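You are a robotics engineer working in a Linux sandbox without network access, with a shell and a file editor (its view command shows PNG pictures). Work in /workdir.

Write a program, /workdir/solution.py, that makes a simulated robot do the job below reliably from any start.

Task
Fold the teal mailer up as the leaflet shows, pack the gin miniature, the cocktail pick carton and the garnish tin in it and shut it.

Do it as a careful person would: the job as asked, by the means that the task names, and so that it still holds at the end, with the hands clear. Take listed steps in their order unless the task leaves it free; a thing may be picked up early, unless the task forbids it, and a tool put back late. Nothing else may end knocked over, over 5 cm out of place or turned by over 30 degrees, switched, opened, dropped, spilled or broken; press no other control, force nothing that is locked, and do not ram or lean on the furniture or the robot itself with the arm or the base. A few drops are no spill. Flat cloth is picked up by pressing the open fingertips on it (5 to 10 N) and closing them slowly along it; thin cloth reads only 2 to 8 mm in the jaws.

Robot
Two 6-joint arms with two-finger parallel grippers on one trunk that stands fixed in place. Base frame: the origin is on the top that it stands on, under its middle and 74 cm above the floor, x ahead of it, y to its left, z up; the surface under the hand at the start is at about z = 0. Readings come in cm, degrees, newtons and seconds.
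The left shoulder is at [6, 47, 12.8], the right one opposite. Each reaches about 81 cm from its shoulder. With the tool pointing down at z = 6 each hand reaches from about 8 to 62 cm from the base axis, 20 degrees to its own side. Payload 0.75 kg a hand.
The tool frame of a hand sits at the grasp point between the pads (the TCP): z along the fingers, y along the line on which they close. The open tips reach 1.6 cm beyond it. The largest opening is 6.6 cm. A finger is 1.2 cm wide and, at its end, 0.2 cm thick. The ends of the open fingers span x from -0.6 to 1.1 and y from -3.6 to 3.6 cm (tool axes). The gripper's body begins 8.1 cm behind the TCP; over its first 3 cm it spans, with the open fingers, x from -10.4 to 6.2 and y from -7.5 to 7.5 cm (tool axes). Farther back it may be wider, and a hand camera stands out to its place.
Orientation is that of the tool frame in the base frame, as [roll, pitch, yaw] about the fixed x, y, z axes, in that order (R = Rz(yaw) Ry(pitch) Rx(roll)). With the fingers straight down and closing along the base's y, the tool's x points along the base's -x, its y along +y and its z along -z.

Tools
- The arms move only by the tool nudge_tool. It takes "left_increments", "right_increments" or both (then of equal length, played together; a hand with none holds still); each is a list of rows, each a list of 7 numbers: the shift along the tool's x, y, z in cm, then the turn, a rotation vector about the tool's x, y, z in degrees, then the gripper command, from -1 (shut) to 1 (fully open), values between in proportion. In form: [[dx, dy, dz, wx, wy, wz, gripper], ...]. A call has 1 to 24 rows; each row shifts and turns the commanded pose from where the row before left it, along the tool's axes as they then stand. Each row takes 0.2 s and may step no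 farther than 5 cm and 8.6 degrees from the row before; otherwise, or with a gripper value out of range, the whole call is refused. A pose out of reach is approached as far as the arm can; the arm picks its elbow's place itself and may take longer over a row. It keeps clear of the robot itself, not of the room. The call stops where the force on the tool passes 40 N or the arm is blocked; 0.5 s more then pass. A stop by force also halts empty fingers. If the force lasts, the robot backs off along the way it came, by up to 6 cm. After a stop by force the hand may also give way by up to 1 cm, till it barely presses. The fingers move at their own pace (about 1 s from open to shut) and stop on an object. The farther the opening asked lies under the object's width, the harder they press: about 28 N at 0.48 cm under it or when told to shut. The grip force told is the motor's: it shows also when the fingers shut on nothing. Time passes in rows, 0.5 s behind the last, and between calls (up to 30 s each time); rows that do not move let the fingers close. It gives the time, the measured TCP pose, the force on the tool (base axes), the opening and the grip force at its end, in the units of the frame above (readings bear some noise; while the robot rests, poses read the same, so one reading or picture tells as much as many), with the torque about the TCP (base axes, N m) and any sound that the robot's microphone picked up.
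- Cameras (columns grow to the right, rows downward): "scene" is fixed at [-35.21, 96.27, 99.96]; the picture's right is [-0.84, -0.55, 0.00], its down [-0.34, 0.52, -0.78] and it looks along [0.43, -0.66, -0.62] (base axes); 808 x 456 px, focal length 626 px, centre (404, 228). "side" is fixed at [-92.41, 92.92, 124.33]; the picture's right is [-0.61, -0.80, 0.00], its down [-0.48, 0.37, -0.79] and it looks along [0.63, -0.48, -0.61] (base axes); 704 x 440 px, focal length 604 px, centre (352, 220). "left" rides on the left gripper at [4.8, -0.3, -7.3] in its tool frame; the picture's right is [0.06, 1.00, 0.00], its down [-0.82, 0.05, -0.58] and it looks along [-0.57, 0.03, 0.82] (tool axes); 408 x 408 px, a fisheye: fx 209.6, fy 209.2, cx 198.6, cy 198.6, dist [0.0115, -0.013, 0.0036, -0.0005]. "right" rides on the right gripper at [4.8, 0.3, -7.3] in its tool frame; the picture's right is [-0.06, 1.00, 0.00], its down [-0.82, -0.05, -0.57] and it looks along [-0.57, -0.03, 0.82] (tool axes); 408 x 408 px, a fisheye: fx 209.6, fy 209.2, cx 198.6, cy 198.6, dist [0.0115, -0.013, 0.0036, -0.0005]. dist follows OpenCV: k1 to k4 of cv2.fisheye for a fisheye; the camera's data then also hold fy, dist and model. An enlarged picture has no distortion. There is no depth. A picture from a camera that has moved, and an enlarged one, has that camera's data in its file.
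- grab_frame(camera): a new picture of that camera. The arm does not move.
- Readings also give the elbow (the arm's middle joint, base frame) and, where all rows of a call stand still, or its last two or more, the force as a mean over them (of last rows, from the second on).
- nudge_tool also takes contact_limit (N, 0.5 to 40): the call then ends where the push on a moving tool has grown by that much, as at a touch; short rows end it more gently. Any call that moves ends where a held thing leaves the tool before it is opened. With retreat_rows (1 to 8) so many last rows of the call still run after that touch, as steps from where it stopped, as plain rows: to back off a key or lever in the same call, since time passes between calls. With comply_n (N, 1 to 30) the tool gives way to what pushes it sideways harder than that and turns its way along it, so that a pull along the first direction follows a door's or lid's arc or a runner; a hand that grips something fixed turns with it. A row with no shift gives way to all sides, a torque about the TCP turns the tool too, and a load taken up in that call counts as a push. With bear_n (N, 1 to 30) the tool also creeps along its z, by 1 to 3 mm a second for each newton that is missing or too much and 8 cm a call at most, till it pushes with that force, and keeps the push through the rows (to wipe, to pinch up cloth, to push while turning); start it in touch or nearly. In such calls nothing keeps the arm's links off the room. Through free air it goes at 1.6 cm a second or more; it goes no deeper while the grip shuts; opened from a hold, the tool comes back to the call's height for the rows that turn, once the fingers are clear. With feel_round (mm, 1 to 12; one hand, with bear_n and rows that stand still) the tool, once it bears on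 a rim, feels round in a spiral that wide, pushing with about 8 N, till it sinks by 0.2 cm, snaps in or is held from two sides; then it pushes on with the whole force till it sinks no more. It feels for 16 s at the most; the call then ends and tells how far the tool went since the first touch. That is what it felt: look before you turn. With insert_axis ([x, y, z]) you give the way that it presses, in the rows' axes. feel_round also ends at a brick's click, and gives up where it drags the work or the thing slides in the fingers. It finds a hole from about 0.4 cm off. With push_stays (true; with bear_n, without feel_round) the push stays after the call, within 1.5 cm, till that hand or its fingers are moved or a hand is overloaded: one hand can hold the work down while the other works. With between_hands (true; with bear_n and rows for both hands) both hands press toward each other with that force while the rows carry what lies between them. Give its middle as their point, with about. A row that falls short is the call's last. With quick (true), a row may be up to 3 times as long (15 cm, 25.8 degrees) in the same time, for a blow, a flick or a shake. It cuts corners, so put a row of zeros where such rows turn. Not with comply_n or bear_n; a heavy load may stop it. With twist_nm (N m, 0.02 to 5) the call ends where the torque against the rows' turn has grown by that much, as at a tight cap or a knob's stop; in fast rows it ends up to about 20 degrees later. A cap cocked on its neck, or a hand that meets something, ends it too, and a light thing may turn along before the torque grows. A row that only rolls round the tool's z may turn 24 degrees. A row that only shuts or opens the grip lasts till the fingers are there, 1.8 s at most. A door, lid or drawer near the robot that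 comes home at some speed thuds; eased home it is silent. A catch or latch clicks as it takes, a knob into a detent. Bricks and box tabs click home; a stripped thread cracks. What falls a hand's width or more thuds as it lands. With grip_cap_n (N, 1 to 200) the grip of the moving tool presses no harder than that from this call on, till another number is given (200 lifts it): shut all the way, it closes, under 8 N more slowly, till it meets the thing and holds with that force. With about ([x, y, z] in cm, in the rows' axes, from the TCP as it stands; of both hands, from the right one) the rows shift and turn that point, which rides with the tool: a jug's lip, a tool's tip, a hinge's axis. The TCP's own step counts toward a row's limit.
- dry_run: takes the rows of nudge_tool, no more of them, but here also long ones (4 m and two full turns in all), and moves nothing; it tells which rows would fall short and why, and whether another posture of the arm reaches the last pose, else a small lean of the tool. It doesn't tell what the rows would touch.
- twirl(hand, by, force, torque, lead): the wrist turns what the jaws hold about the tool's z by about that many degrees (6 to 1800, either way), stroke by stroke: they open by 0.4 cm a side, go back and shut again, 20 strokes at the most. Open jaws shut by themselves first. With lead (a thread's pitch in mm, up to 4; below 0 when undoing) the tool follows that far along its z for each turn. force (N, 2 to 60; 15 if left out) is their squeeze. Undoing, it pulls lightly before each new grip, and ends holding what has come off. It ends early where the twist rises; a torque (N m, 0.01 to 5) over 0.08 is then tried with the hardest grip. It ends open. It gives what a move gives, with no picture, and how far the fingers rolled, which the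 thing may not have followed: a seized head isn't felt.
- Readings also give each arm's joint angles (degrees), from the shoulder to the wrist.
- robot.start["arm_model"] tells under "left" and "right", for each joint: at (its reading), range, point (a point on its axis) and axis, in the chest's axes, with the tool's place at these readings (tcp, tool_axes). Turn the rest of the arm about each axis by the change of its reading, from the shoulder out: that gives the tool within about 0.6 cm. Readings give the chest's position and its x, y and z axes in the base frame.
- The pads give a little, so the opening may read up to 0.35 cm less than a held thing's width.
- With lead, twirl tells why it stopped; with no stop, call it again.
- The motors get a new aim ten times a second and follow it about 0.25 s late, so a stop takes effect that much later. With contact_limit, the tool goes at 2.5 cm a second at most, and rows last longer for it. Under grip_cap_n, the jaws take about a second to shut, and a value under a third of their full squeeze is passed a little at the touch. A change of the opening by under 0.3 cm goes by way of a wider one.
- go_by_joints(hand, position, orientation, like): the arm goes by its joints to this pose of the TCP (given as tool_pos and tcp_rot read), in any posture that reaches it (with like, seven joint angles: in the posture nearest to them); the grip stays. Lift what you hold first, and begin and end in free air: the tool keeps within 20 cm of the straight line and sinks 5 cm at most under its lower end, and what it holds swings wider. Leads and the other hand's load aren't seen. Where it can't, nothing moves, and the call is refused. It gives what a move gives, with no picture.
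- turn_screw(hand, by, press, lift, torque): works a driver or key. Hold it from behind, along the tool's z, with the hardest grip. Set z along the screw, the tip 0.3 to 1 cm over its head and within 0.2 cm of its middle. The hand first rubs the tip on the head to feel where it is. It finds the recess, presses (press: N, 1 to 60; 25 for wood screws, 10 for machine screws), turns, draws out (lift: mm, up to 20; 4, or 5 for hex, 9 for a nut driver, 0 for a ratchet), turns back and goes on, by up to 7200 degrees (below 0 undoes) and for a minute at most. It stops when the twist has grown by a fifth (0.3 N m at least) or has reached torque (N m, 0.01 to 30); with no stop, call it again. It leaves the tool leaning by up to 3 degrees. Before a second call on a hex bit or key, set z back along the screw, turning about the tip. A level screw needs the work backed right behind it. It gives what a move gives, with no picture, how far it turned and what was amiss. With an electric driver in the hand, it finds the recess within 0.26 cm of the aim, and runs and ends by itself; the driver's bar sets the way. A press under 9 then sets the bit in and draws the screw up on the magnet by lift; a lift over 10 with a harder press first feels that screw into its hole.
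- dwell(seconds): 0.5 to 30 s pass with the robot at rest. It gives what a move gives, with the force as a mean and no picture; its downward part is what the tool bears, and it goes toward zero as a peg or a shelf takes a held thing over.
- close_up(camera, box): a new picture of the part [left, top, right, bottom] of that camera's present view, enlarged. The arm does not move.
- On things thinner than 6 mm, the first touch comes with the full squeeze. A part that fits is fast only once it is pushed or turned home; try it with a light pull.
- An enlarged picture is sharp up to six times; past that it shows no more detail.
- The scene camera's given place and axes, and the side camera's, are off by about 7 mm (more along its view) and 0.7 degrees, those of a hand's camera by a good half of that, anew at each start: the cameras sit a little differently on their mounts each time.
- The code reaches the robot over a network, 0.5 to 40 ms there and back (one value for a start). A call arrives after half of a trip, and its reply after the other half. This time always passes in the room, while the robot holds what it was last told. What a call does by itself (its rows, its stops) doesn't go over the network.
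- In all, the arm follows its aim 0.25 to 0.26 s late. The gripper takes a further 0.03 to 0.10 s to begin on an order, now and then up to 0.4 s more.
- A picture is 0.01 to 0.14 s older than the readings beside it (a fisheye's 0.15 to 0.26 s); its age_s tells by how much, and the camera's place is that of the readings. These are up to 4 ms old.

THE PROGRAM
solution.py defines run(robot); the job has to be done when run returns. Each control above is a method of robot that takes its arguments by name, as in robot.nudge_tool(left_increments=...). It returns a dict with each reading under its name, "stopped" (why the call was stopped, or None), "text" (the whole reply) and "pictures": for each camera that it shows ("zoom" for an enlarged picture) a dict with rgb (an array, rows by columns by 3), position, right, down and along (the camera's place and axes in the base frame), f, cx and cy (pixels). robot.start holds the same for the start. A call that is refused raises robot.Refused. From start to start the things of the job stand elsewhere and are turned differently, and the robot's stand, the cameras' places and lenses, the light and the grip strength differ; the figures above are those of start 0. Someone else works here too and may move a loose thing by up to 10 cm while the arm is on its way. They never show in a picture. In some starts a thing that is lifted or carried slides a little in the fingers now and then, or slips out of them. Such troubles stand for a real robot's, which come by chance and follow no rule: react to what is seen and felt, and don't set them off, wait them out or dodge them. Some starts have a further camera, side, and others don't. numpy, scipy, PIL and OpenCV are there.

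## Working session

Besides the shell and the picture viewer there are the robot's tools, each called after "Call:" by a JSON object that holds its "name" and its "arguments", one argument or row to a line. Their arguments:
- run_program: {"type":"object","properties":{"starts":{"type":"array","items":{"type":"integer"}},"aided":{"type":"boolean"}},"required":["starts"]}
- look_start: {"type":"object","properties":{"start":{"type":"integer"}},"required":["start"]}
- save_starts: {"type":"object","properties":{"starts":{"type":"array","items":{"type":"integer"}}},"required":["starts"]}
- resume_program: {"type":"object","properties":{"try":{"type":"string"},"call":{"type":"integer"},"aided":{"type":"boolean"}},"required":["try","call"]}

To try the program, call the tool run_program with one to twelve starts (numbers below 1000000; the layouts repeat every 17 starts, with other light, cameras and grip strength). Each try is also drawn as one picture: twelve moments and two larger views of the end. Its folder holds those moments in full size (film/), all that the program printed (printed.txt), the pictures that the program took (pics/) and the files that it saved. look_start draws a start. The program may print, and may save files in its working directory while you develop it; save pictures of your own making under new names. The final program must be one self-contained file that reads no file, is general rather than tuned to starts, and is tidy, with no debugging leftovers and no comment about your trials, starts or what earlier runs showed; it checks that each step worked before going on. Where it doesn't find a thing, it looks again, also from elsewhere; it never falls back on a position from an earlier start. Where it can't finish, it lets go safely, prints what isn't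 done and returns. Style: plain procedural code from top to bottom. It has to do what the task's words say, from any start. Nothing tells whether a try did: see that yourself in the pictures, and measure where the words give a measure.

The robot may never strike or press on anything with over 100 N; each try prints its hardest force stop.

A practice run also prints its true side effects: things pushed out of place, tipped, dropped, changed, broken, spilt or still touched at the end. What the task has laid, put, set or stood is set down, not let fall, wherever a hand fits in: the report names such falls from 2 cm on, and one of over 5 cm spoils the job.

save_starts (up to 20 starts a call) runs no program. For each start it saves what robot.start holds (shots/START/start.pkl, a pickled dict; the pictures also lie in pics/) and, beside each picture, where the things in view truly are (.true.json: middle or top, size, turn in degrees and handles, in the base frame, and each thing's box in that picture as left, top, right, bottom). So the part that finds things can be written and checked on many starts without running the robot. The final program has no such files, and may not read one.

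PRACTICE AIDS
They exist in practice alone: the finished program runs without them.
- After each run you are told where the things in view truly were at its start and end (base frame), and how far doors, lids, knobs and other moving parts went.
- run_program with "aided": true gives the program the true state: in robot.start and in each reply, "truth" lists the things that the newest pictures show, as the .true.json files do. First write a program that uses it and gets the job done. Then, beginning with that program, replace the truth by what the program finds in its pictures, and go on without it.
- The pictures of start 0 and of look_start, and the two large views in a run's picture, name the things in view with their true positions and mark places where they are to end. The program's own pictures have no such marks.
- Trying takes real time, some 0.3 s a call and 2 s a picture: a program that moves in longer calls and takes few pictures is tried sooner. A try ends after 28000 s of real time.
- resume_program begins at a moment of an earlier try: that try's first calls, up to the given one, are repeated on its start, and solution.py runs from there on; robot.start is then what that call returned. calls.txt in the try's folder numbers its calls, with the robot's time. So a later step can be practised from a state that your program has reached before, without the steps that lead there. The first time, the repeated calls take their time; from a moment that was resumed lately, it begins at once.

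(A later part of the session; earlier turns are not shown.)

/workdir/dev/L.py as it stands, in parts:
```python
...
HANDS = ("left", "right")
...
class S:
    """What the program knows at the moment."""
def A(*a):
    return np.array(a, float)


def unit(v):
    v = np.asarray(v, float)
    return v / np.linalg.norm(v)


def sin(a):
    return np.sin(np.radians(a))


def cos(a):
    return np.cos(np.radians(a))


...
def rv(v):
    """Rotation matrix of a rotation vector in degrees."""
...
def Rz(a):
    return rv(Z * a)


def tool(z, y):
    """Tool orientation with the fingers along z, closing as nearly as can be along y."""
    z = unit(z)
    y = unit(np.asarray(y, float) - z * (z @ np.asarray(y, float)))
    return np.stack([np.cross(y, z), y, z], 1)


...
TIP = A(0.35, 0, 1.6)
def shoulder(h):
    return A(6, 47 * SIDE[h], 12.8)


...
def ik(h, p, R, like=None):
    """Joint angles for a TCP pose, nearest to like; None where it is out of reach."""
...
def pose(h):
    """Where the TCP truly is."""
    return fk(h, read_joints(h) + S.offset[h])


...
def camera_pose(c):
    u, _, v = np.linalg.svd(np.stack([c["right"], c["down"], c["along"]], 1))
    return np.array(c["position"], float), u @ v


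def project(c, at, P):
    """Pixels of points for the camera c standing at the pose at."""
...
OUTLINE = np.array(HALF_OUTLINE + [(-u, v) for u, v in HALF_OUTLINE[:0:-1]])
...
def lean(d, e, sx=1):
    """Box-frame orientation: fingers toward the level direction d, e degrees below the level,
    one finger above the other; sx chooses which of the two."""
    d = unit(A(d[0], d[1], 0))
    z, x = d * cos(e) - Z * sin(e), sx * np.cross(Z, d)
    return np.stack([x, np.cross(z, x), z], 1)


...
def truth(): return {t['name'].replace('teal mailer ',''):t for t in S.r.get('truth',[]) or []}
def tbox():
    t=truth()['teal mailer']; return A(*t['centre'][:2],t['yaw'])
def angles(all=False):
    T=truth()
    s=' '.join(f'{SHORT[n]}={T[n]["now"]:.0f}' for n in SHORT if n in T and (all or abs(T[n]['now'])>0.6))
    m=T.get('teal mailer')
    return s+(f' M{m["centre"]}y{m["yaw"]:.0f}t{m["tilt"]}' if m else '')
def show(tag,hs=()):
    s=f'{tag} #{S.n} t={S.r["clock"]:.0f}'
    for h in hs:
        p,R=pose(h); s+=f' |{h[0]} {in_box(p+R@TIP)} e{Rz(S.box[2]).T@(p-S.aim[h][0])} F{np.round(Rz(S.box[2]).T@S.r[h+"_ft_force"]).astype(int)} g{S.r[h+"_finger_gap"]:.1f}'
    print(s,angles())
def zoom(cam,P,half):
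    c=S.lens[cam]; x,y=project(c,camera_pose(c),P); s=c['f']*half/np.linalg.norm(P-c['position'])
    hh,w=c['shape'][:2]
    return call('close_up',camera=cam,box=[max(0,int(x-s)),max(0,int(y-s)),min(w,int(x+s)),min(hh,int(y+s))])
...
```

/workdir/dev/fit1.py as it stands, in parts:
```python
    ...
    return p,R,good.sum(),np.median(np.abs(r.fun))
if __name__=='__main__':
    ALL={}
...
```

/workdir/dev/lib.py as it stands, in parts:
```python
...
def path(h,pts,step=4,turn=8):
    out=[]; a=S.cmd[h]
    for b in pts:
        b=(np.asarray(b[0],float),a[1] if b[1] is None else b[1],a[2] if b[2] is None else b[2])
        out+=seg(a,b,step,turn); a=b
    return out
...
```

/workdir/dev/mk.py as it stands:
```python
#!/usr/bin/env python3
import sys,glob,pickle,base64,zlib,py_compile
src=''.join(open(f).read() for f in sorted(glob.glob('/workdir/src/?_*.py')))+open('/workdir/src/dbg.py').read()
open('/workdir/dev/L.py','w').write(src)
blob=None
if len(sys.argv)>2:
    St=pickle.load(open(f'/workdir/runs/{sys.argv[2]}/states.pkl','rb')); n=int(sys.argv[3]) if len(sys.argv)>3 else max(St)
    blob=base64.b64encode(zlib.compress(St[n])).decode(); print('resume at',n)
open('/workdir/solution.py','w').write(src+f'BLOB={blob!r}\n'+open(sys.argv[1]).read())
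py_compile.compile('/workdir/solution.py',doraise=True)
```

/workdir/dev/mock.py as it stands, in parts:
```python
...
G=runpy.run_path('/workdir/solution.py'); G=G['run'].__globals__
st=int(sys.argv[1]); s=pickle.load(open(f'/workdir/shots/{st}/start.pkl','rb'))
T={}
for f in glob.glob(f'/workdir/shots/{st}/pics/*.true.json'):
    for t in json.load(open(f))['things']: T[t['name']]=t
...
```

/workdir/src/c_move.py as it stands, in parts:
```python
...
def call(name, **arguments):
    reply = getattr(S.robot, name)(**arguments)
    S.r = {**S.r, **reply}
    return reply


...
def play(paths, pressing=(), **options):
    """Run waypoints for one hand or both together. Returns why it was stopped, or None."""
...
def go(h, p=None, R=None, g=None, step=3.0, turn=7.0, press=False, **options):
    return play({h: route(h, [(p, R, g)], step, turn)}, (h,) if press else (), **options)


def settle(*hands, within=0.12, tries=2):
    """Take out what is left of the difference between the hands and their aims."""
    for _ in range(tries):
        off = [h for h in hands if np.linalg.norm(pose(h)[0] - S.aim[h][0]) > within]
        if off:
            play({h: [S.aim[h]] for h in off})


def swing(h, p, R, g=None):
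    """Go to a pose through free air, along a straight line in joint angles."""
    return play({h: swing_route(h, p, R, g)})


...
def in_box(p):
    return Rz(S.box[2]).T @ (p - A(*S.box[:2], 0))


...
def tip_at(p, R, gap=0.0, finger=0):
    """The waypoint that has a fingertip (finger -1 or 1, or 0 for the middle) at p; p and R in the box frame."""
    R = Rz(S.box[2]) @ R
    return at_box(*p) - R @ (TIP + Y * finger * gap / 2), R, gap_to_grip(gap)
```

View /workdir/pics/m.png

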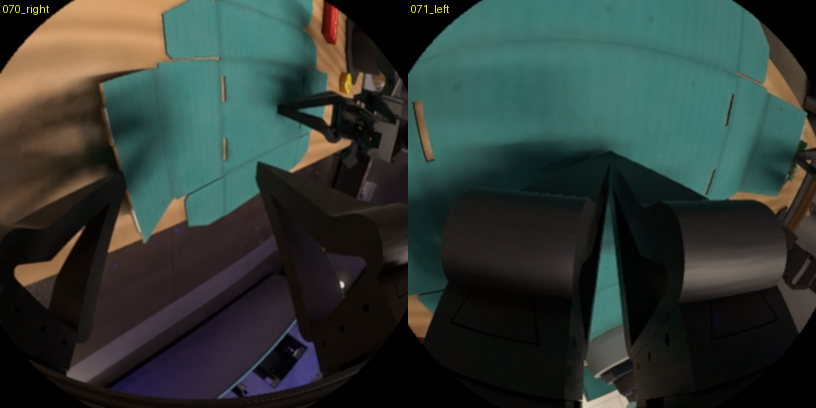

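View /workdir/pics/leaf.png

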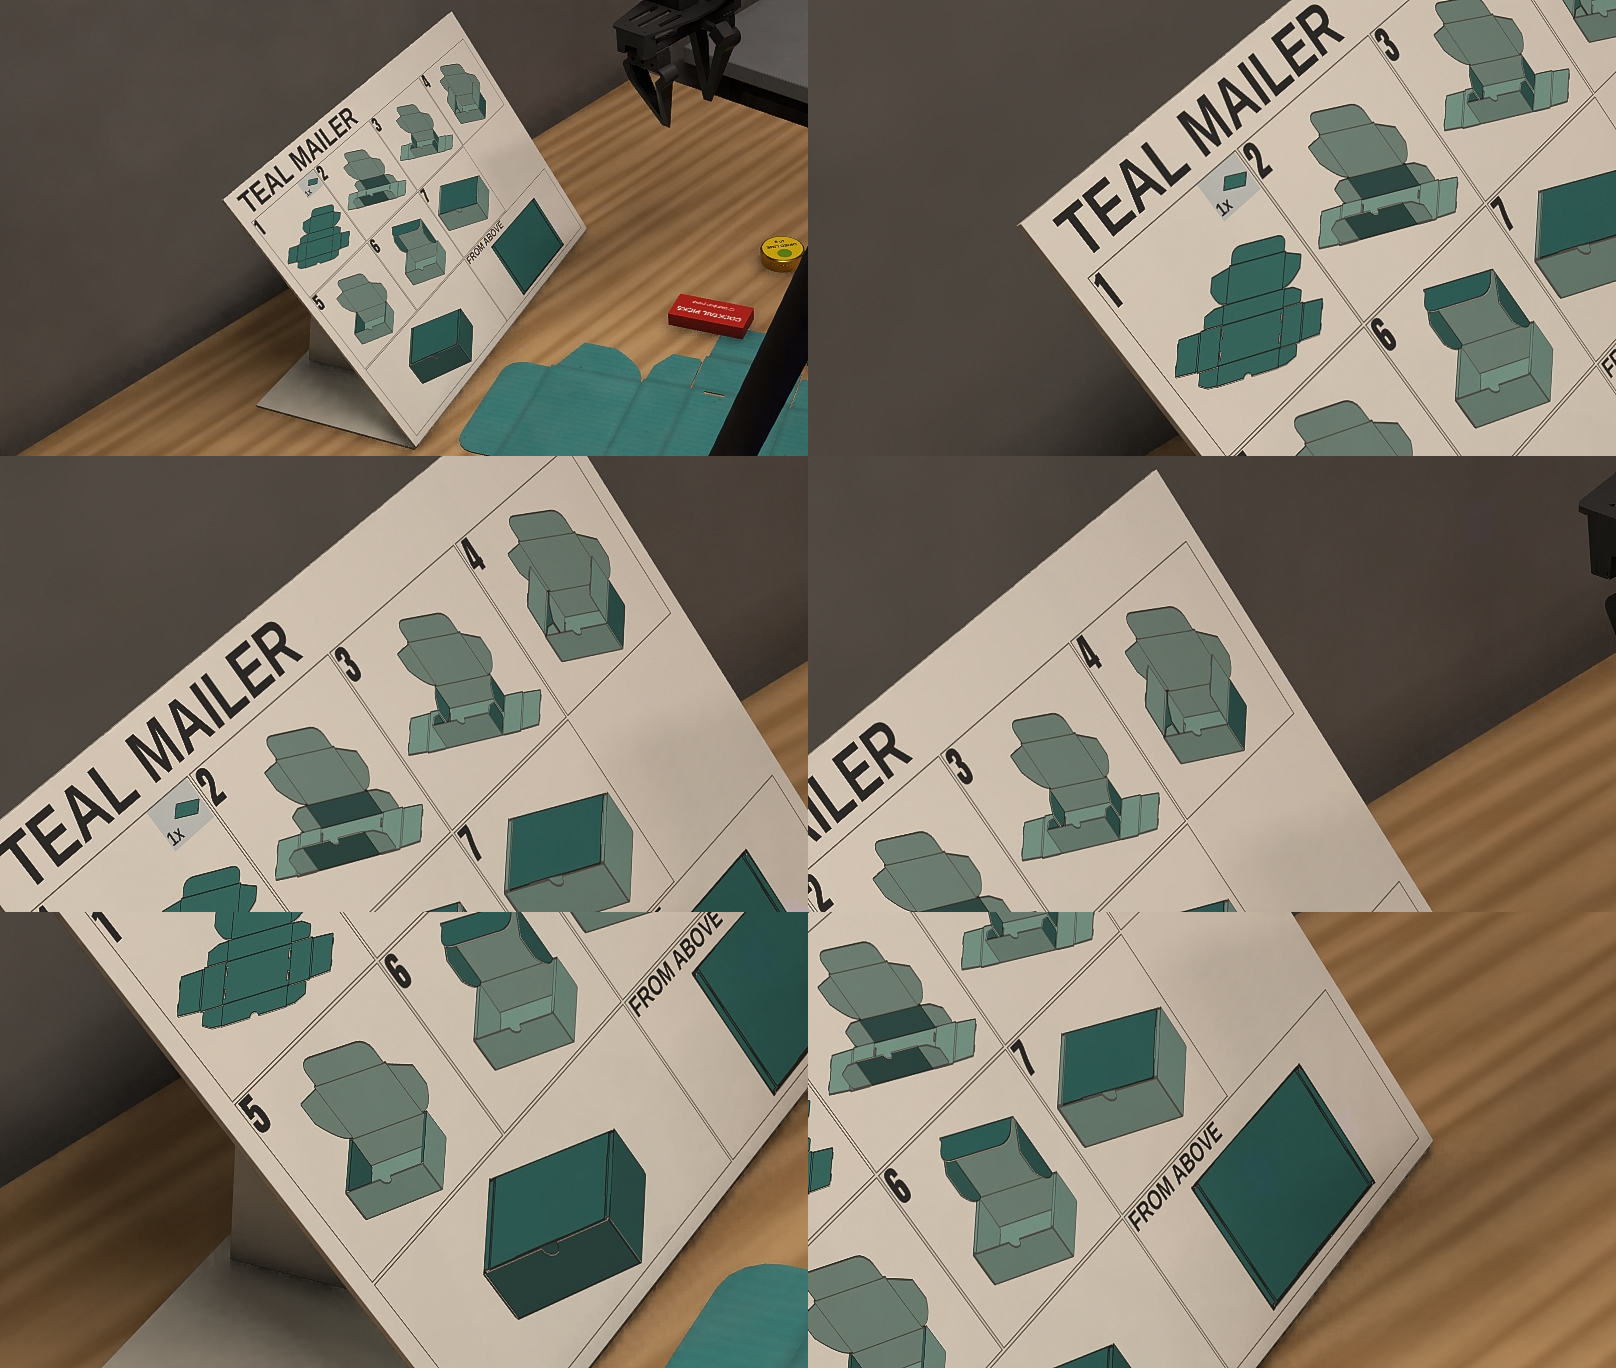

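```bash
cd /workdir && cat >> src/c_move.py <<'EOF'


def astride(d, e, roll=0):
    """Box-frame orientation: fingers toward the level direction d, e degrees below the level, side by side;
    roll lowers finger 1."""
    d = unit(A(d[0], d[1], 0))
    return tool(d * cos(e) - Z * sin(e), np.cross(Z, d)) @ rv(X * roll)
EOF
cat > dev/e7.py <<'EOF'
def main():
    S.bias={h:np.zeros(6) for h in HANDS}
    call('grab_frame',camera='scene')
    Rl=astride((-1,0),55)
    swing('left',*tip_at((4,2.5,4),Rl)); go('left',*tip_at((4,2.5,.7),Rl)); settle('left')
    go('left',*tip_at((4,2.5,-.4),Rl),press=True); show('l',['left'])
    R=astride((1,0),55,-12); f=-1
    print(R)
    def T(v,z): return tip_at((-4,v,z),R,6.6,f)
    def sh(tag):
        p,Rr=pose('right'); show(tag+str(in_box(p+Rr@(TIP+Y*f*3.3))),[])
    def arc(a,r): return T(-5.35-r*cos(a),0.35+r*sin(a))
    swing('right',*T(-11.5,4)); go('right',*T(-11.5,1)); settle('right'); sh('a')
    go('right',*T(-11.5,.1),press=True); sh('dn')
    go('right',*T(-10.1,.15),press=True,step=.4); sh('in')
    a0=0
    for a in(10,25,45,60):
        play({'right':[arc(b,4.8) for b in np.arange(a0+2.5,a+.1,2.5)]},('right',)); a0=a; sh(f'up{a}')
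    go('right',*T(-10.5,4.5)); sh('rel'); call('dwell',seconds=2); sh('w')
    go('right',*T(-11,1.5)); 
    for top in (90,120,150):
        play({'right':[arc(b,4.0) for b in np.arange(40,top+.1,5)]},('right',)); sh(f'at{top}')
        call('grab_frame',camera='right')
        play({'right':[arc(b,4.0) for b in np.arange(top,39,-10)]},('right',)); sh(f'rel'); call('dwell',seconds=3); sh('w')
    call('grab_frame',camera='scene');sh('e')
EOF
python3 dev/mk.py dev/e7.py 009_start5 33 && python3 dev/mock.py 5
```

```text
resume at 33
[[-0.82 -0.12  0.56]
 [ 0.    0.98  0.21]
 [-0.57  0.17 -0.8 ]]
mock ok t= 53 calls 65
```

Call:
{"name": "resume_program", "arguments": {
  "try": "009_start5",
  "call": 33,
  "aided": true
}}

```text
start 5: the program ran to its end; ended at 105 s after 32 calls; force stops 0; side effects: kit box is still touched; picture: runs/011_start5/film.png
truly, at the start (base frame, cm): teal mailer middle [26.4, 5.8, 0.1], turned 99.0 degrees; gin miniature middle [28.0, -26.6, 1.0], turned 42.0 degrees; teal mailer inside top [26.0, 5.7, 0.2], turned 99.0 degrees; cocktail pick carton middle [8.3, 22.2, 0.9], turned -11.0 degrees; garnish tin middle [18.1, 36.9, 0.9], turned -39.0 degrees; teal mailer left outer wall middle [28.1, -5.4, 0.1], turned to -0.0 degrees (shut 90.0, open 0.0); teal mailer left front ear middle [35.8, -3.6, 0.1], turned to -0.0 degrees (shut 90.0, open 0.0); teal mailer left wall top middle [28.5, -8.3, 0.1], turned to 0.0 degrees (shut 90.0, open 0.0); teal mailer front wall middle [34.4, 7.0, 0.1], turned to 0.0 degrees (shut 90.0, open 0.0); teal mailer left back ear middle [20.2, -5.9, 0.1], turned to 0.0 degrees (shut 90.0, open 0.0); teal mailer left inner wall middle [29.0, -11.1, 0.1], turned to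 0.0 degrees (shut 90.0, open 0.0); teal mailer back wall middle [18.5, 4.6, 0.1], turned to -0.0 degrees (shut 90.0, open 0.0); teal mailer right outer wall middle [24.8, 17.0, 0.1], turned to -0.0 degrees (shut 90.0, open 0.0); teal mailer right front ear middle [32.7, 17.5, 0.1], turned to -0.0 degrees (shut 90.0, open 0.0); teal mailer left lid wing middle [11.9, -6.2, 0.1], turned to 0.0 degrees (shut 90.0, open 0.0); teal mailer right inner wall middle [23.9, 22.7, 0.1], turned to 0.0 degrees (shut 90.0, open 0.0)
truly, at the end (base frame, cm): teal mailer middle [26.4, 5.5, 0.1], turned 98.0 degrees; gin miniature middle [28.0, -26.6, 1.0], turned 42.0 degrees; teal mailer inside top [26.0, 5.5, 0.2], turned 98.0 degrees; cocktail pick carton middle [8.3, 22.2, 0.9], turned -11.0 degrees; garnish tin middle [18.1, 36.9, 0.9], turned -39.0 degrees; teal mailer front wall middle [34.3, 6.6, 0.1], turned to 0.4 degrees (shut 90.0, open 0.0); teal mailer right outer wall middle [24.9, 16.7, 0.1], turned to 0.0 degrees (shut 90.0, open 0.0); teal mailer back wall middle [18.4, 4.4, 0.1], turned to 0.0 degrees (shut 90.0, open 0.0); teal mailer left front ear middle [35.7, -4.0, 0.1], turned to -0.0 degrees (shut 90.0, open 0.0); teal mailer right back ear middle [17.1, 15.0, 0.1], turned to 0.0 degrees (shut 90.0, open 0.0); teal mailer left outer wall middle [27.9, -5.7, 0.1], turned to 0.1 degrees (shut 90.0, open 0.0); teal mailer right wall top middle [24.5, 19.6, 0.1], turned to -0.0 degrees (shut 90.0, open 0.0); teal mailer right front ear middle [32.8, 17.2, 0.1], turned to 0.0 degrees (shut 90.0, open 0.0); teal mailer left wall top middle [28.3, -8.6, 0.1], turned to -0.0 degrees (shut 90.0, open 0.0); teal mailer right inner wall middle [24.1, 22.5, 0.1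], turned to -0.0 degrees (shut 90.0, open 0.0); teal mailer lid middle [10.5, 3.4, 0.1], turned to -0.0 degrees (shut 90.0, open 0.0)
truly, parts that move: teal mailer left outer wall turns from 90 (shut) to 0 (open) degrees: -0 at the start, -0 to 0.1 on the way, 0.1 at the end; teal mailer left front ear turns from 90 (shut) to 0 (open) degrees: -0 at the start, -0 to -0 on the way, -0 at the end; teal mailer left wall top turns from 90 (shut) to 0 (open) degrees: 0 at the start, 0 to 0 on the way, -0 at the end; teal mailer front wall turns from 90 (shut) to 0 (open) degrees: 0 at the start, 0 to 1 on the way, 0.4 at the end; teal mailer left back ear turns from 90 (shut) to 0 (open) degrees: 0 at the start, 0 to 0.2 on the way, 0.2 at the end; teal mailer left inner wall turns from 90 (shut) to 0 (open) degrees: 0 at the start, 0 to 0 on the way, 0 at the end; teal mailer back wall turns from 90 (shut) to 0 (open) degrees: -0 at the start, -0 to -0 on the way, 0 at the end; teal mailer right outer wall turns from 90 (shut) to 0 (open) degrees: -0 at the start, -0 to -0 on the way, 0 at the end
l #39 t=55 |l [3.7  2.28 0.46] e[-0.28 -0.2   0.85] F[ 5 -1 13] g0.0  M[26.5, 5.7, 0.1]y99t0
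[[-0.82 -0.12  0.56]
 [ 0.    0.98  0.21]
 [-0.57  0.17 -0.8 ]]
a[ -4.04 -11.48   1.03] #43 t=62  M[26.5, 5.7, 0.1]y99t0
dn[ -4.05 -11.42   0.01] #44 t=63  M[26.5, 5.7, 0.1]y99t0
in[ -4.25 -10.64   0.33] #45 t=64 F=1 M[26.4, 5.6, 0.1]y98t0
up10[ -4.02 -10.2    1.22] #46 t=65  M[26.4, 5.6, 0.1]y98t0
up25[-4.01 -9.63  2.31] #47 t=67  M[26.4, 5.6, 0.1]y98t0
up45[-3.98 -8.71  3.75] #48 t=69  M[26.4, 5.6, 0.1]y98t0
up60[-4.03 -7.79  4.64] #49 t=71  M[26.4, 5.6, 0.1]y98t0
rel[ -4.03 -10.51   4.52] #50 t=72  M[26.4, 5.6, 0.1]y98t0
w[ -4.   -10.54   4.53] #51 t=74  M[26.4, 5.6, 0.1]y98t0
at90[-3.98 -5.4   4.48] #53 t=78  M[26.4, 5.6, 0.1]y98t0
rel[-4.04 -8.48  3.02] #55 t=80  M[26.4, 5.6, 0.1]y98t0
w[-4.   -8.53  3.  ] #56 t=83  M[26.4, 5.6, 0.1]y98t0
at120[-3.97 -3.41  4.02] #57 t=87  M[26.4, 5.6, 0.1]y98t0
rel[-4.08 -8.58  2.94] #59 t=90  M[26.4, 5.6, 0.1]y98t0
w[-4.05 -8.67  2.9 ] #60 t=93  M[26.4, 5.5, 0.1]y98t0
at150[-3.94 -1.77  2.39] #61 t=98  M[26.4, 5.5, 0.1]y98t0
rel[-4.01 -8.47  2.96] #63 t=101  M[26.4, 5.5, 0.1]y98t0
w[-3.99 -8.53  2.95] #64 t=105  M[26.4, 5.5, 0.1]y98t0
e[-3.99 -8.53  2.95] #65 t=105  M[26.4, 5.5, 0.1]y98t0
```

```bash
cd /workdir && cat > dev/e7.py <<'EOF'
def main():
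    S.bias={h:np.zeros(6) for h in HANDS}
    call('grab_frame',camera='scene')
    Rl=astride((1,0),55)
    swing('right',*tip_at((-4,2.5,4),Rl)); go('right',*tip_at((-4,2.5,.7),Rl)); settle('right')
    go('right',*tip_at((-4,2.5,-.4),Rl),press=True); show('r',['right'])
    R=lean((0,1),72,-1); f=-1 if R[2,1]>0 else 1
    h='left'
    def T(v,z): return tip_at((4,v,z),R,6.6,f)
    def sh(tag):
        p,Rr=pose(h); show(tag+str(in_box(p+Rr@(TIP+Y*f*3.3)))+str(np.round(Rz(S.box[2]).T@S.r[h+"_ft_force"])),[])
    def arc(a,r): return T(-5.35-r*cos(a),0.05+r*sin(a))
    swing(h,*T(-11.3,4)); go(h,*T(-11.3,1)); settle(h); sh('a')
    go(h,*T(-11.3,-.4),press=True); sh('dn')
    go(h,*T(-10.1,-.3),press=True,step=.4); sh('in')
    call('close_up',camera=h,box=[60,100,340,240])
    a0=0
    for a in(10,25,45,60):
        play({h:[arc(b,4.9) for b in np.arange(a0+2.5,a+.1,2.5)]},(h,)); a0=a; sh(f'up{a}')
    go(h,*T(-10.5,4.5)); sh('rel'); call('dwell',seconds=2); sh('w')
    go(h,*T(-11,1.5)); 
    for top in (90,120,150):
        play({h:[arc(b,4.6) for b in np.arange(30,top+.1,5)]},(h,)); sh(f'at{top}')
        call('grab_frame',camera=h)
        play({h:[arc(b,4.6) for b in np.arange(top,19,-10)]},(h,)); sh(f'rel'); call('dwell',seconds=3); sh('w')
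    call('grab_frame',camera='scene');sh('e')
EOF
python3 dev/mk.py dev/e7.py 009_start5 33 && python3 dev/mock.py 5; sed -i 's/-1); f=/1); f=/' dev/e7.py;  python3 dev/mk.py dev/e7.py 009_start5 33 && python3 dev/mock.py 5; python3 -c "
import sys; sys.path.insert(0,'dev')
from L import *
S.box=A(26.4,5.8,99)
for sx in(1,-1): print(sx,ik('left',*tip_at((4,-11,0),lean((0,1),72,sx))[:2]))"
```

```text
resume at 33
mock ok t= 55 calls 67
resume at 33
mock ok t= 56 calls 67
1 [ -42.56   37.84   76.35  -14.35   77.61 -137.01]
-1 [-43.05  38.89  74.41 -14.41  78.36  42.32]
```

```bash
cd /workdir && sed -i 's/72,1); f=/72,-1); f=/' dev/e7.py;  python3 dev/mk.py dev/e7.py 009_start5 33 && python3 dev/mock.py 5
```

```text
resume at 33
mock ok t= 55 calls 67
```

Call:
{"name": "resume_program", "arguments": {
  "try": "009_start5",
  "call": 33,
  "aided": true
}}

```text
start 5: the program ran to its end; ended at 106 s after 33 calls; force stops 0; side effects: kit box is still touched; picture: runs/012_start5/film.png
truly, at the start (base frame, cm): teal mailer middle [26.4, 5.8, 0.1], turned 99.0 degrees; gin miniature middle [28.0, -26.6, 1.0], turned 42.0 degrees; teal mailer inside top [26.0, 5.7, 0.2], turned 99.0 degrees; cocktail pick carton middle [8.3, 22.2, 0.9], turned -11.0 degrees; garnish tin middle [18.1, 36.9, 0.9], turned -39.0 degrees; teal mailer left outer wall middle [28.1, -5.4, 0.1], turned to -0.0 degrees (shut 90.0, open 0.0); teal mailer left front ear middle [35.8, -3.6, 0.1], turned to -0.0 degrees (shut 90.0, open 0.0); teal mailer left wall top middle [28.5, -8.3, 0.1], turned to 0.0 degrees (shut 90.0, open 0.0); teal mailer front wall middle [34.4, 7.0, 0.1], turned to 0.0 degrees (shut 90.0, open 0.0); teal mailer left back ear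 middle [20.2, -5.9, 0.1], turned to 0.0 degrees (shut 90.0, open 0.0); teal mailer left inner wall middle [29.0, -11.1, 0.1], turned to 0.0 degrees (shut 90.0, open 0.0); teal mailer back wall middle [18.5, 4.6, 0.1], turned to -0.0 degrees (shut 90.0, open 0.0); teal mailer right outer wall middle [24.8, 17.0, 0.1], turned to -0.0 degrees (shut 90.0, open 0.0); teal mailer right front ear middle [32.7, 17.5, 0.1], turned to -0.0 degrees (shut 90.0, open 0.0); teal mailer left lid wing middle [11.9, -6.2, 0.1], turned to 0.0 degrees (shut 90.0, open 0.0); teal mailer right inner wall middle [23.9, 22.7, 0.1], turned to 0.0 degrees (shut 90.0, open 0.0)
truly, at the end (base frame, cm): teal mailer middle [26.4, 6.0, 0.1], turned 99.0 degrees; gin miniature middle [28.0, -26.6, 1.0], turned 42.0 degrees; teal mailer inside top [26.0, 5.9, 0.2], turned 99.0 degrees; cocktail pick carton middle [8.3, 22.2, 0.9], turned -11.0 degrees; garnish tin middle [18.1, 36.9, 0.9], turned -39.0 degrees; teal mailer front wall middle [34.3, 7.2, 0.1], turned to 0.0 degrees (shut 90.0, open 0.0); teal mailer back wall middle [18.4, 4.7, 0.1], turned to 0.0 degrees (shut 90.0, open 0.0); teal mailer left outer wall middle [28.2, -5.2, 0.1], turned to 0.0 degrees (shut 90.0, open 0.0); teal mailer right front ear middle [32.5, 17.7, 0.1], turned to -0.0 degrees (shut 90.0, open 0.0); teal mailer left back ear middle [20.3, -5.8, 0.1], turned to 0.0 degrees (shut 90.0, open 0.0); teal mailer left wall top middle [28.6, -8.1, 0.1], turned to -0.0 degrees (shut 90.0, open 0.0); teal mailer right outer wall middle [24.6, 17.1, 0.1], turned to 0.0 degrees (shut 90.0, open 0.0); teal mailer left front ear middle [35.9, -3.3, 0.1], turned to 0.0 degrees (shut 90.0, open 0.0); teal mailer left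 inner wall middle [29.1, -10.9, 0.1], turned to -0.0 degrees (shut 90.0, open 0.0); teal mailer right wall top middle [24.2, 20.0, 0.1], turned to -0.0 degrees (shut 90.0, open 0.0); teal mailer lid middle [10.6, 3.5, 0.1], turned to -0.0 degrees (shut 90.0, open 0.0)
truly, parts that move: teal mailer left outer wall turns from 90 (shut) to 0 (open) degrees: -0 at the start, -0 to -0 on the way, 0 at the end; teal mailer left front ear turns from 90 (shut) to 0 (open) degrees: -0 at the start, -0 to -0 on the way, 0 at the end; teal mailer left wall top turns from 90 (shut) to 0 (open) degrees: 0 at the start, 0 to 0 on the way, -0 at the end; teal mailer front wall turns from 90 (shut) to 0 (open) degrees: 0 at the start, 0 to 0 on the way, 0 at the end; teal mailer left back ear turns from 90 (shut) to 0 (open) degrees: 0 at the start, 0 to 0 on the way, 0 at the end; teal mailer left inner wall turns from 90 (shut) to 0 (open) degrees: 0 at the start, 0 to 0 on the way, -0 at the end; teal mailer back wall turns from 90 (shut) to 0 (open) degrees: -0 at the start, -0 to -0 on the way, 0 at the end; teal mailer right outer wall turns from 90 (shut) to 0 (open) degrees: -0 at the start, -0 to -0 on the way, 0 at the end
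r #38 t=55 |r [-3.84  2.4   0.43] e[ 0.14 -0.1   0.82] F[-2  0 10] g0.0  M[26.5, 5.9, 0.1]y98t0
a[  3.96 -11.34   0.99][-8. -6. -2.] #42 t=60  M[26.5, 5.9, 0.1]y98t0
dn[  3.94 -11.36  -0.03][-2. -2. 12.] #43 t=61  M[26.5, 5.9, 0.1]y98t0
in[  3.98 -10.71   0.07][-10. -10.   0.] #44 t=62  M[26.5, 5.9, 0.1]y99t0
up10[  4.04 -10.17   0.81][ 2.  0. -5.] #46 t=64  M[26.4, 5.9, 0.1]y99t0
up25[ 3.91 -9.85  2.2 ][-3. -4. -4.] #47 t=65  M[26.4, 5.9, 0.1]y99t0
up45[ 4.02 -8.84  3.47][-10.  -6.  -1.] #48 t=68  M[26.4, 5.9, 0.1]y99t0
up60[ 3.99 -7.78  4.26][-9. -7. -1.] #49 t=69  M[26.4, 5.9, 0.1]y99t0
rel[  4.14 -10.37   4.28][ 9.  6. -1.] #50 t=70  M[26.4, 5.9, 0.1]y99t0
w[  4.06 -10.5    4.28][ 8.  6. -0.] #51 t=72  M[26.4, 5.9, 0.1]y99t0
at90[ 3.87 -5.38  4.85][-10.  -6.  -0.] #53 t=76  M[26.4, 5.9, 0.1]y99t0
rel[ 3.9  -9.65  1.65][8. 6. 1.] #55 t=79  M[26.4, 5.9, 0.1]y99t0
w[ 3.81 -9.79  1.63][6. 4. 1.] #56 t=82  M[26.4, 5.9, 0.1]y99t0
at120[ 3.95 -3.13  4.18][-10.  -6.  -1.] #57 t=87  M[26.4, 6.0, 0.1]y99t0
rel[ 3.99 -9.7   1.61][8. 6. 0.] #59 t=89  M[26.4, 6.0, 0.1]y99t0
w[ 3.94 -9.8   1.6 ][7. 4. 1.] #60 t=93  M[26.4, 6.0, 0.1]y99t0
at150[ 4.02 -1.43  2.42][-1. -3.  3.] #62 t=99  M[26.4, 6.0, 0.1]y99t0
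rel[ 4.   -9.68  1.51][7. 5. 1.] #64 t=102  M[26.4, 6.0, 0.1]y99t0
w[ 3.91 -9.78  1.51][7. 4. 2.] #65 t=106  M[26.4, 6.0, 0.1]y99t0
e[ 3.91 -9.78  1.51][7. 4. 2.] #66 t=106  M[26.4, 6.0, 0.1]y99t0
```

```bash
cd /workdir && ls runs/012_start5/pics; python3 - <<'EOF'
from PIL import Image
import glob
f=glob.glob('/workdir/runs/012_start5/pics/*zoom.png')[0]
im=Image.open(f); print(im.size); im.save('/workdir/pics/m.png')
EOF
```

```text
042_scene.json
042_scene.png
055_zoom.json
055_zoom.png
066_left.json
066_left.png
072_left.json
072_left.png
079_left.json
079_left.png
083_scene.json
083_scene.png
(408, 408)
```

View /workdir/pics/m.png

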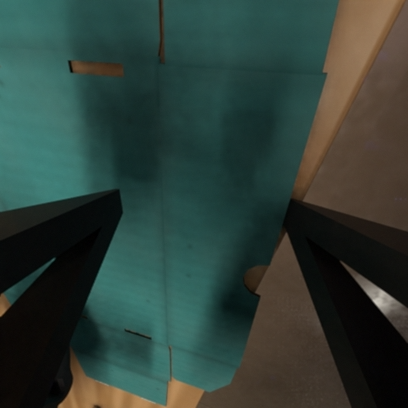

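```bash
cd /workdir && cat dev/cam.py | head -50; cat > dev/rect.py <<'EOF'
import sys; sys.path.insert(0,'/workdir/dev')
from L import *
import json,glob
from PIL import Image
def load(st):
    s=pickle.load(open(f'/workdir/shots/{st}/start.pkl','rb')); T={}
    for f in glob.glob(f'/workdir/shots/{st}/pics/*.true.json'):
        for t in json.load(open(f))['things']: T[t['name']]=t
    return s,T
if __name__=='__main__':
  ims=[]
  for st in range(17):
    s,T=load(st); m=T['teal mailer']; S.box=A(*m['centre'][:2],m['yaw'])
    c=s['pictures']['scene']; k=3.2
    U,V=np.meshgrid(np.arange(-55,55,1/k),np.arange(50,-32,-1/k))
    P=A(*S.box[:2],0)+np.stack([U,V,0*U],-1)@Rz(S.box[2]).T
    px=project(c,camera_pose(c),P).astype(np.float32)-.5
    im=cv2.remap(c['rgb'],px[...,0],px[...,1],cv2.INTER_LINEAR)
    def pp(p): return (int((p[0]+55)*k),int((50-p[1])*k))
    cv2.polylines(im,[np.array([pp(p) for p in OUTLINE])],True,(255,255,0))
    cv2.circle(im,pp(in_box(A(0,0,0))),int(4*k),(255,0,0))
    for h in HANDS: cv2.circle(im,pp(in_box(shoulder(h))),int(11*k),(255,0,255))
    cv2.putText(im,str(st),(5,20),0,.7,(255,255,255),2)
    ims.append(im)
  ims+= [ims[0]*0]*3
  Image.fromarray(np.vstack([np.hstack(ims[i*4:i*4+4]) for i in range(5)])).save('/workdir/pics/m.png')
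EOF
python3 dev/rect.py
```

```text
import numpy as np, json, cv2
from PIL import Image
def load(f):
    f=f[:-4] if f.endswith('.png') else f
    c=json.load(open(f+'.json'))
    for k in('position','right','down','along'): c[k]=np.array(c[k],float)
    c['rgb']=np.array(Image.open(f+'.png').convert('RGB')); return c
def project(c,P):
    d=np.asarray(P,float)-c['position']; x=d@c['right']; y=d@c['down']; z=d@c['along']
    if c.get('model')=='fisheye':
        r=np.hypot(x,y)+1e-9; t=np.arctan2(r,z); k=c['dist']
        s=t*(1+k[0]*t**2+k[1]*t**4+k[2]*t**6+k[3]*t**8)/r
        return np.stack([c['cx']+c['f']*x*s,c['cy']+c['fy']*y*s],-1)
    return np.stack([c['cx']+c['f']*x/z,c['cy']+c.get('fy',c['f'])*y/z],-1)
def warp(c,P):
    q=project(c,P).astype(np.float32)-0.5
    h,w=c['rgb'].shape[:2]
    ok=(q[...,0]>=0)&(q[...,0]<=w-1)&(q[...,1]>=0)&(q[...,1]<=h-1)
    return cv2.remap(c['rgb'],q[...,0],q[...,1],cv2.INTER_CUBIC),ok
```

View /workdir/pics/m.png

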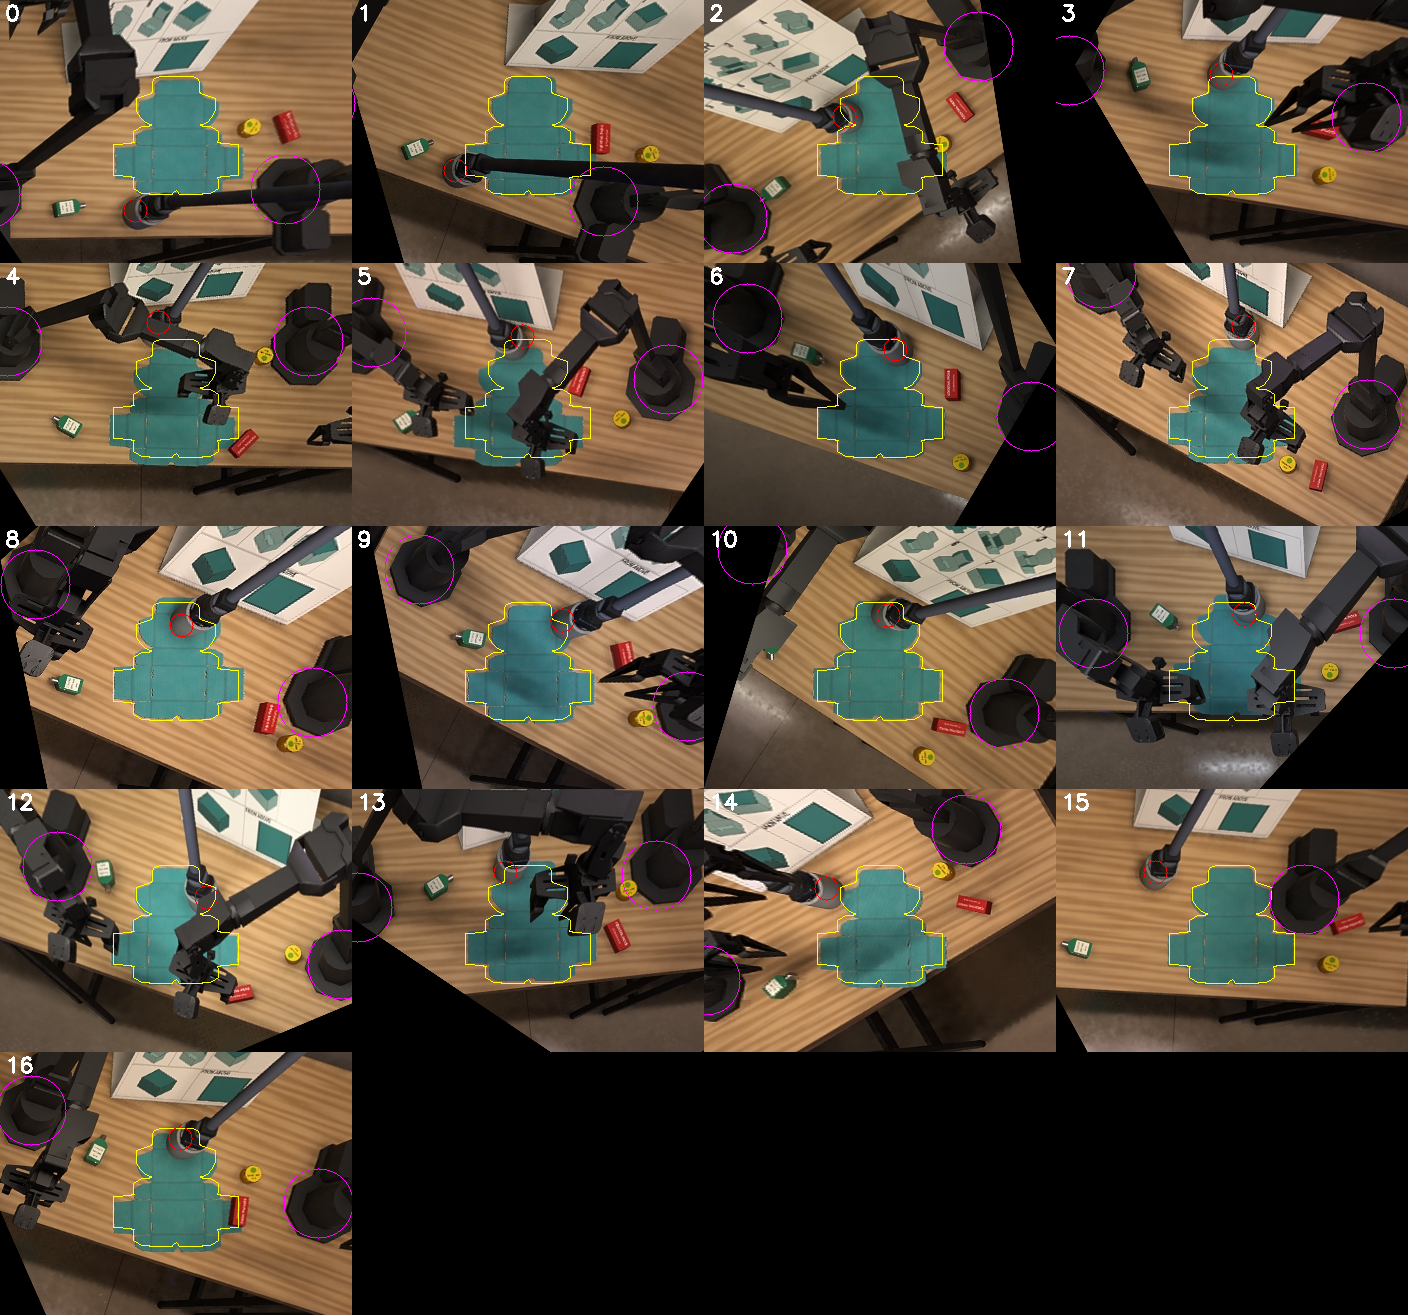

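```bash
cd /workdir && cat > dev/e8.py <<'EOF'
def main():
    S.bias={h:np.zeros(6) for h in HANDS}
    call('grab_frame',camera='scene')
    Rl=astride((-1,0),60)
    swing('left',*tip_at((-3,0,4),Rl)); go('left',*tip_at((-3,0,.7),Rl)); settle('left')
    go('left',*tip_at((-3,0,-.9),Rl),press=True); show('l',['left'])
    h='right'; b0=tbox(); B=S.box.copy()
    for e,dz,ov in((50,.3,.6),(50,.3,1.0),(50,.7,.6),(35,.3,.6),(35,.5,1.0),(65,.3,.6),(65,.3,1.0),(65,.7,1.0),(80,.3,.6),(80,.3,1.0),(80,.7,1.0)):
        S.box=B+(tbox()-b0)*[1,1,0]
        R=lean((1,0),e,1); f=-1 if R[2,1]>0 else 1
        def T(u,z): return tip_at((u,0,z),R,6.6,f)
        def at():
            p,Rr=pose(h); return in_box(p+Rr@(TIP+Y*f*3.3))[[0,2]]
        swing(h,*T(-20.3,2)); go(h,*T(-20.3,.6)); settle(h)
        go(h,*T(-20.3,-dz),press=True); a=at()
        go(h,*T(-19.67+ov,-dz),press=True,step=.3); b=at(); F=np.round(Rz(S.box[2]).T@S.r[h+"_ft_force"]); k=angles()
        go(h,*T(-19.67+ov+.1,1.3),press=True,step=.25); c=at()
        print(e,dz,ov,a,b,F,k[:-22],'|',c,angles())
        go(h,*T(-21,1.3),press=True)
EOF
python3 dev/mk.py dev/e8.py 009_start5 33 && python3 dev/mock.py 5 | grep -v '^[0-9]'
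```

```text
resume at 33
mock ok t= 97 calls 127
```

Call:
{"name": "resume_program", "arguments": {
  "try": "009_start5",
  "call": 33,
  "aided": true
}}

```text
start 5: the program ran to its end; ended at 140 s after 80 calls; force stops 1, the hardest at 40 N; side effects: kit box left side is still touched; picture: runs/013_start5/film.png
truly, at the start (base frame, cm): teal mailer middle [26.4, 5.8, 0.1], turned 99.0 degrees; gin miniature middle [28.0, -26.6, 1.0], turned 42.0 degrees; teal mailer inside top [26.0, 5.7, 0.2], turned 99.0 degrees; cocktail pick carton middle [8.3, 22.2, 0.9], turned -11.0 degrees; garnish tin middle [18.1, 36.9, 0.9], turned -39.0 degrees; teal mailer left outer wall middle [28.1, -5.4, 0.1], turned to -0.0 degrees (shut 90.0, open 0.0); teal mailer left front ear middle [35.8, -3.6, 0.1], turned to -0.0 degrees (shut 90.0, open 0.0); teal mailer left wall top middle [28.5, -8.3, 0.1], turned to 0.0 degrees (shut 90.0, open 0.0); teal mailer front wall middle [34.4, 7.0, 0.1], turned to 0.0 degrees (shut 90.0, open 0.0); teal mailer left back ear middle [20.2, -5.9, 0.1], turned to 0.0 degrees (shut 90.0, open 0.0); teal mailer left inner wall middle [29.0, -11.1, 0.1], turned to 0.0 degrees (shut 90.0, open 0.0); teal mailer back wall middle [18.5, 4.6, 0.1], turned to -0.0 degrees (shut 90.0, open 0.0); teal mailer right outer wall middle [24.8, 17.0, 0.1], turned to -0.0 degrees (shut 90.0, open 0.0); teal mailer right front ear middle [32.7, 17.5, 0.1], turned to -0.0 degrees (shut 90.0, open 0.0); teal mailer left lid wing middle [11.9, -6.2, 0.1], turned to 0.0 degrees (shut 90.0, open 0.0); teal mailer right inner wall middle [23.9, 22.7, 0.1], turned to 0.0 degrees (shut 90.0, open 0.0)
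truly, at the end (base frame, cm): teal mailer middle [25.6, 11.4, 0.1], turned 101.0 degrees; gin miniature middle [28.0, -26.6, 1.0], turned 42.0 degrees; teal mailer inside top [25.3, 11.4, 0.2], turned 101.0 degrees; cocktail pick carton middle [8.3, 22.7, 0.9], turned -10.0 degrees; garnish tin middle [18.1, 36.9, 0.9], turned -39.0 degrees; teal mailer left outer wall middle [27.7, 0.3, 0.1], turned to -0.0 degrees (shut 90.0, open 0.0); teal mailer left inner wall middle [28.8, -5.4, 0.2], turned to 0.9 degrees (shut 90.0, open 0.0); teal mailer left wall top middle [28.3, -2.6, 0.1], turned to 0.7 degrees (shut 90.0, open 0.0); teal mailer left front ear middle [35.4, 2.4, 0.1], turned to 0.0 degrees (shut 90.0, open 0.0); teal mailer left back ear middle [19.9, -0.5, 0.1], turned to 0.0 degrees (shut 90.0, open 0.0); teal mailer front wall middle [33.5, 12.9, 0.1], turned to 0.1 degrees (shut 90.0, open 0.0); teal mailer back wall middle [17.7, 9.9, 0.1], turned to -0.0 degrees (shut 90.0, open 0.0); teal mailer left lid wing middle [11.6, -1.1, 0.1], turned to 0.1 degrees (shut 90.0, open 0.0); teal mailer lid middle [9.9, 8.5, 0.1], turned to 0.0 degrees (shut 90.0, open 0.0); teal mailer right outer wall middle [23.6, 22.5, 0.1], turned to -0.0 degrees (shut 90.0, open 0.0); teal mailer right front ear middle [31.4, 23.4, 0.1], turned to 0.0 degrees (shut 90.0, open 0.0)
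truly, parts that move: teal mailer left outer wall turns from 90 (shut) to 0 (open) degrees: -0 at the start, -0 to 8.6 on the way, -0 at the end; teal mailer left front ear turns from 90 (shut) to 0 (open) degrees: -0 at the start, -0 to -0 on the way, 0 at the end; teal mailer left wall top turns from 90 (shut) to 0 (open) degrees: 0 at the start, 0 to 5 on the way, 0.7 at the end; teal mailer front wall turns from 90 (shut) to 0 (open) degrees: 0 at the start, 0 to 0.1 on the way, 0.1 at the end; teal mailer left back ear turns from 90 (shut) to 0 (open) degrees: 0 at the start, 0 to 0 on the way, 0 at the end; teal mailer left inner wall turns from 90 (shut) to 0 (open) degrees: 0 at the start, 0 to 5.8 on the way, 0.9 at the end; teal mailer back wall turns from 90 (shut) to 0 (open) degrees: -0 at the start, -0 to -0 on the way, -0 at the end; teal mailer right outer wall turns from 90 (shut) to 0 (open) degrees: -0 at the start, -0 to 0.1 on the way, -0 at the end
l #39 t=55 |l [-3.48 -0.24  0.39] e[-0.45 -0.22  1.28] F[ 1  0 17] g0.0  M[26.6, 5.5, 0.1]y99t0
50 0.3 0.6 [-20.25   0.06] [-20.05   0.07] [-22.   8.  16.]   | [-19.98   1.  ] lt=4 li=5 M[26.7, 5.5, 0.1]y99t0
50 0.3 1.0 [-20.22   0.06] [-18.87   0.07] [-6.  4.  4.] lo=4 lt=2 li=2  | [-18.61   1.18] lo=9 lt=5 li=4 M[26.7, 5.5, 0.1]y99t0
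50 0.7 0.6 [-20.19   0.03] [-19.32   0.06] [-9.  5.  8.] lo=3 lt=2 li=2  | [-18.97   1.23] lo=8 lt=4 li=3 M[26.7, 5.5, 0.1]y99t0
35 0.3 0.6 [-20.36   0.05] [-19.18   0.09] [-10.   6.  10.] lo=2 lt=2 li=2  | [-18.94   1.25] lo=7 lt=3 li=3 M[26.7, 5.5, 0.1]y99t0
35 0.5 1.0 [-20.24   0.03] [-18.82   0.07] [-10.   6.  14.] lo=3 lt=2 li=2  | [-18.61   1.49] lo=8 lt=4 li=4 M[26.7, 5.5, 0.1]y99t0
65 0.3 0.6 [-20.22  -0.  ] [-20.     0.01] [-26.  16.  18.] lt=1 li=1  | [-19.91   0.84] lt=5 li=6 M[26.8, 5.5, 0.1]y99t0
  STOP 85 stopped in row 6 (right hand): the force on the tool passed its limit at 40 N (the readings are from after the stop); the commanded pose is now the measured one
65 0.3 1.0 [-20.31   0.03] [-19.99   0.  ] [ 0. -1.  3.] lt=1 li=1  | [-19.02   1.13] lo=2 lt=5 li=5 M[26.6, 6.4, 0.1]y99t0
65 0.7 1.0 [-20.3    0.03] [-18.89   0.01] [-17.  10.  16.] li=1 M | [-18.47   1.26] lt=1 li=1 M[26.3, 8.0, 0.1]y100t0
80 0.3 0.6 [-20.17  -0.05] [-19.3   -0.07] [-9.  5.  2.] lt=1 li=1 M | [-18.99   1.31] lo=6 lt=3 li=2 M[26.2, 8.9, 0.1]y100t0
80 0.3 1.0 [-20.37  -0.03] [-18.99  -0.02] [-13.   6.   8.]  M | [-18.6    1.23] lo=5 lt=2 li=2 M[25.9, 10.2, 0.1]y100t0
80 0.7 1.0 [-20.2   -0.06] [-19.06  -0.03] [-14.   7.  12.] lt=1 li=1 M[ | [-18.64   1.31] lo=5 lt=4 li=3 M[25.6, 11.4, 0.1]y101t0
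```

```bash
cd /workdir && cat > dev/e9.py <<'EOF'
def main():
    S.bias={h:np.zeros(6) for h in HANDS}
    call('grab_frame',camera='scene')
    b0=tbox()
    Rl=astride((-1,0),60)
    swing('left',*tip_at((0,7.5,4),Rl)); go('left',*tip_at((0,7.5,.7),Rl)); settle('left')
    go('left',*tip_at((0,7.5,-.9),Rl),press=True); show('l',['left'])
    h='right'; S.box=S.box+(tbox()-b0)*[1,1,0]
    R=lean((1,0),45,1); f=-1 if R[2,1]>0 else 1
    def T(u,z): return tip_at((u,7.6,z),R,6.6,f)
    def arc(a,r): return T(-8.33-r*cos(a),0.05+r*sin(a))
    def an(): return truth()['left back ear']['now']
    swing(h,*T(-13.9,2)); go(h,*T(-13.9,.6)); settle(h)
    go(h,*T(-13.9,-.3),press=True)
    go(h,*T(-12.7,-.3),press=True,step=.3)
    go(h,*T(-12.6,1.3),press=True,step=.25); print(an())
    go(h,*T(-14.5,1.3)); print('rel',an());go(h,*T(-14.5,.1),press=True)
    for top,wait in((20,0),(40,0),(60,0),(90,0),(90,10),(120,0),(150,0),(170,0),(170,5)):
        play({h:[T(-12.5,.1)]+[arc(b,4.0) for b in np.linspace(5,top,int(top/8)+2)]},(h,)); a=an()
        if wait: call('dwell',seconds=wait)
        play({h:[arc(b,4.0) for b in np.linspace(top,5,int(top/10)+2)]+[T(-13.5,.2),T(-14.5,.2)]},(h,)); b=an()
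        call('dwell',seconds=3); print(top,wait,a,b,an(),angles())
    call('dwell',seconds=30); print(an())
    call('grab_frame',camera='right')
EOF
python3 dev/mk.py dev/e9.py 009_start5 33 && python3 dev/mock.py 5 | grep -v '^[0-9]'
```

```text
resume at 33
rel 0.0
mock ok t= 151 calls 79
```

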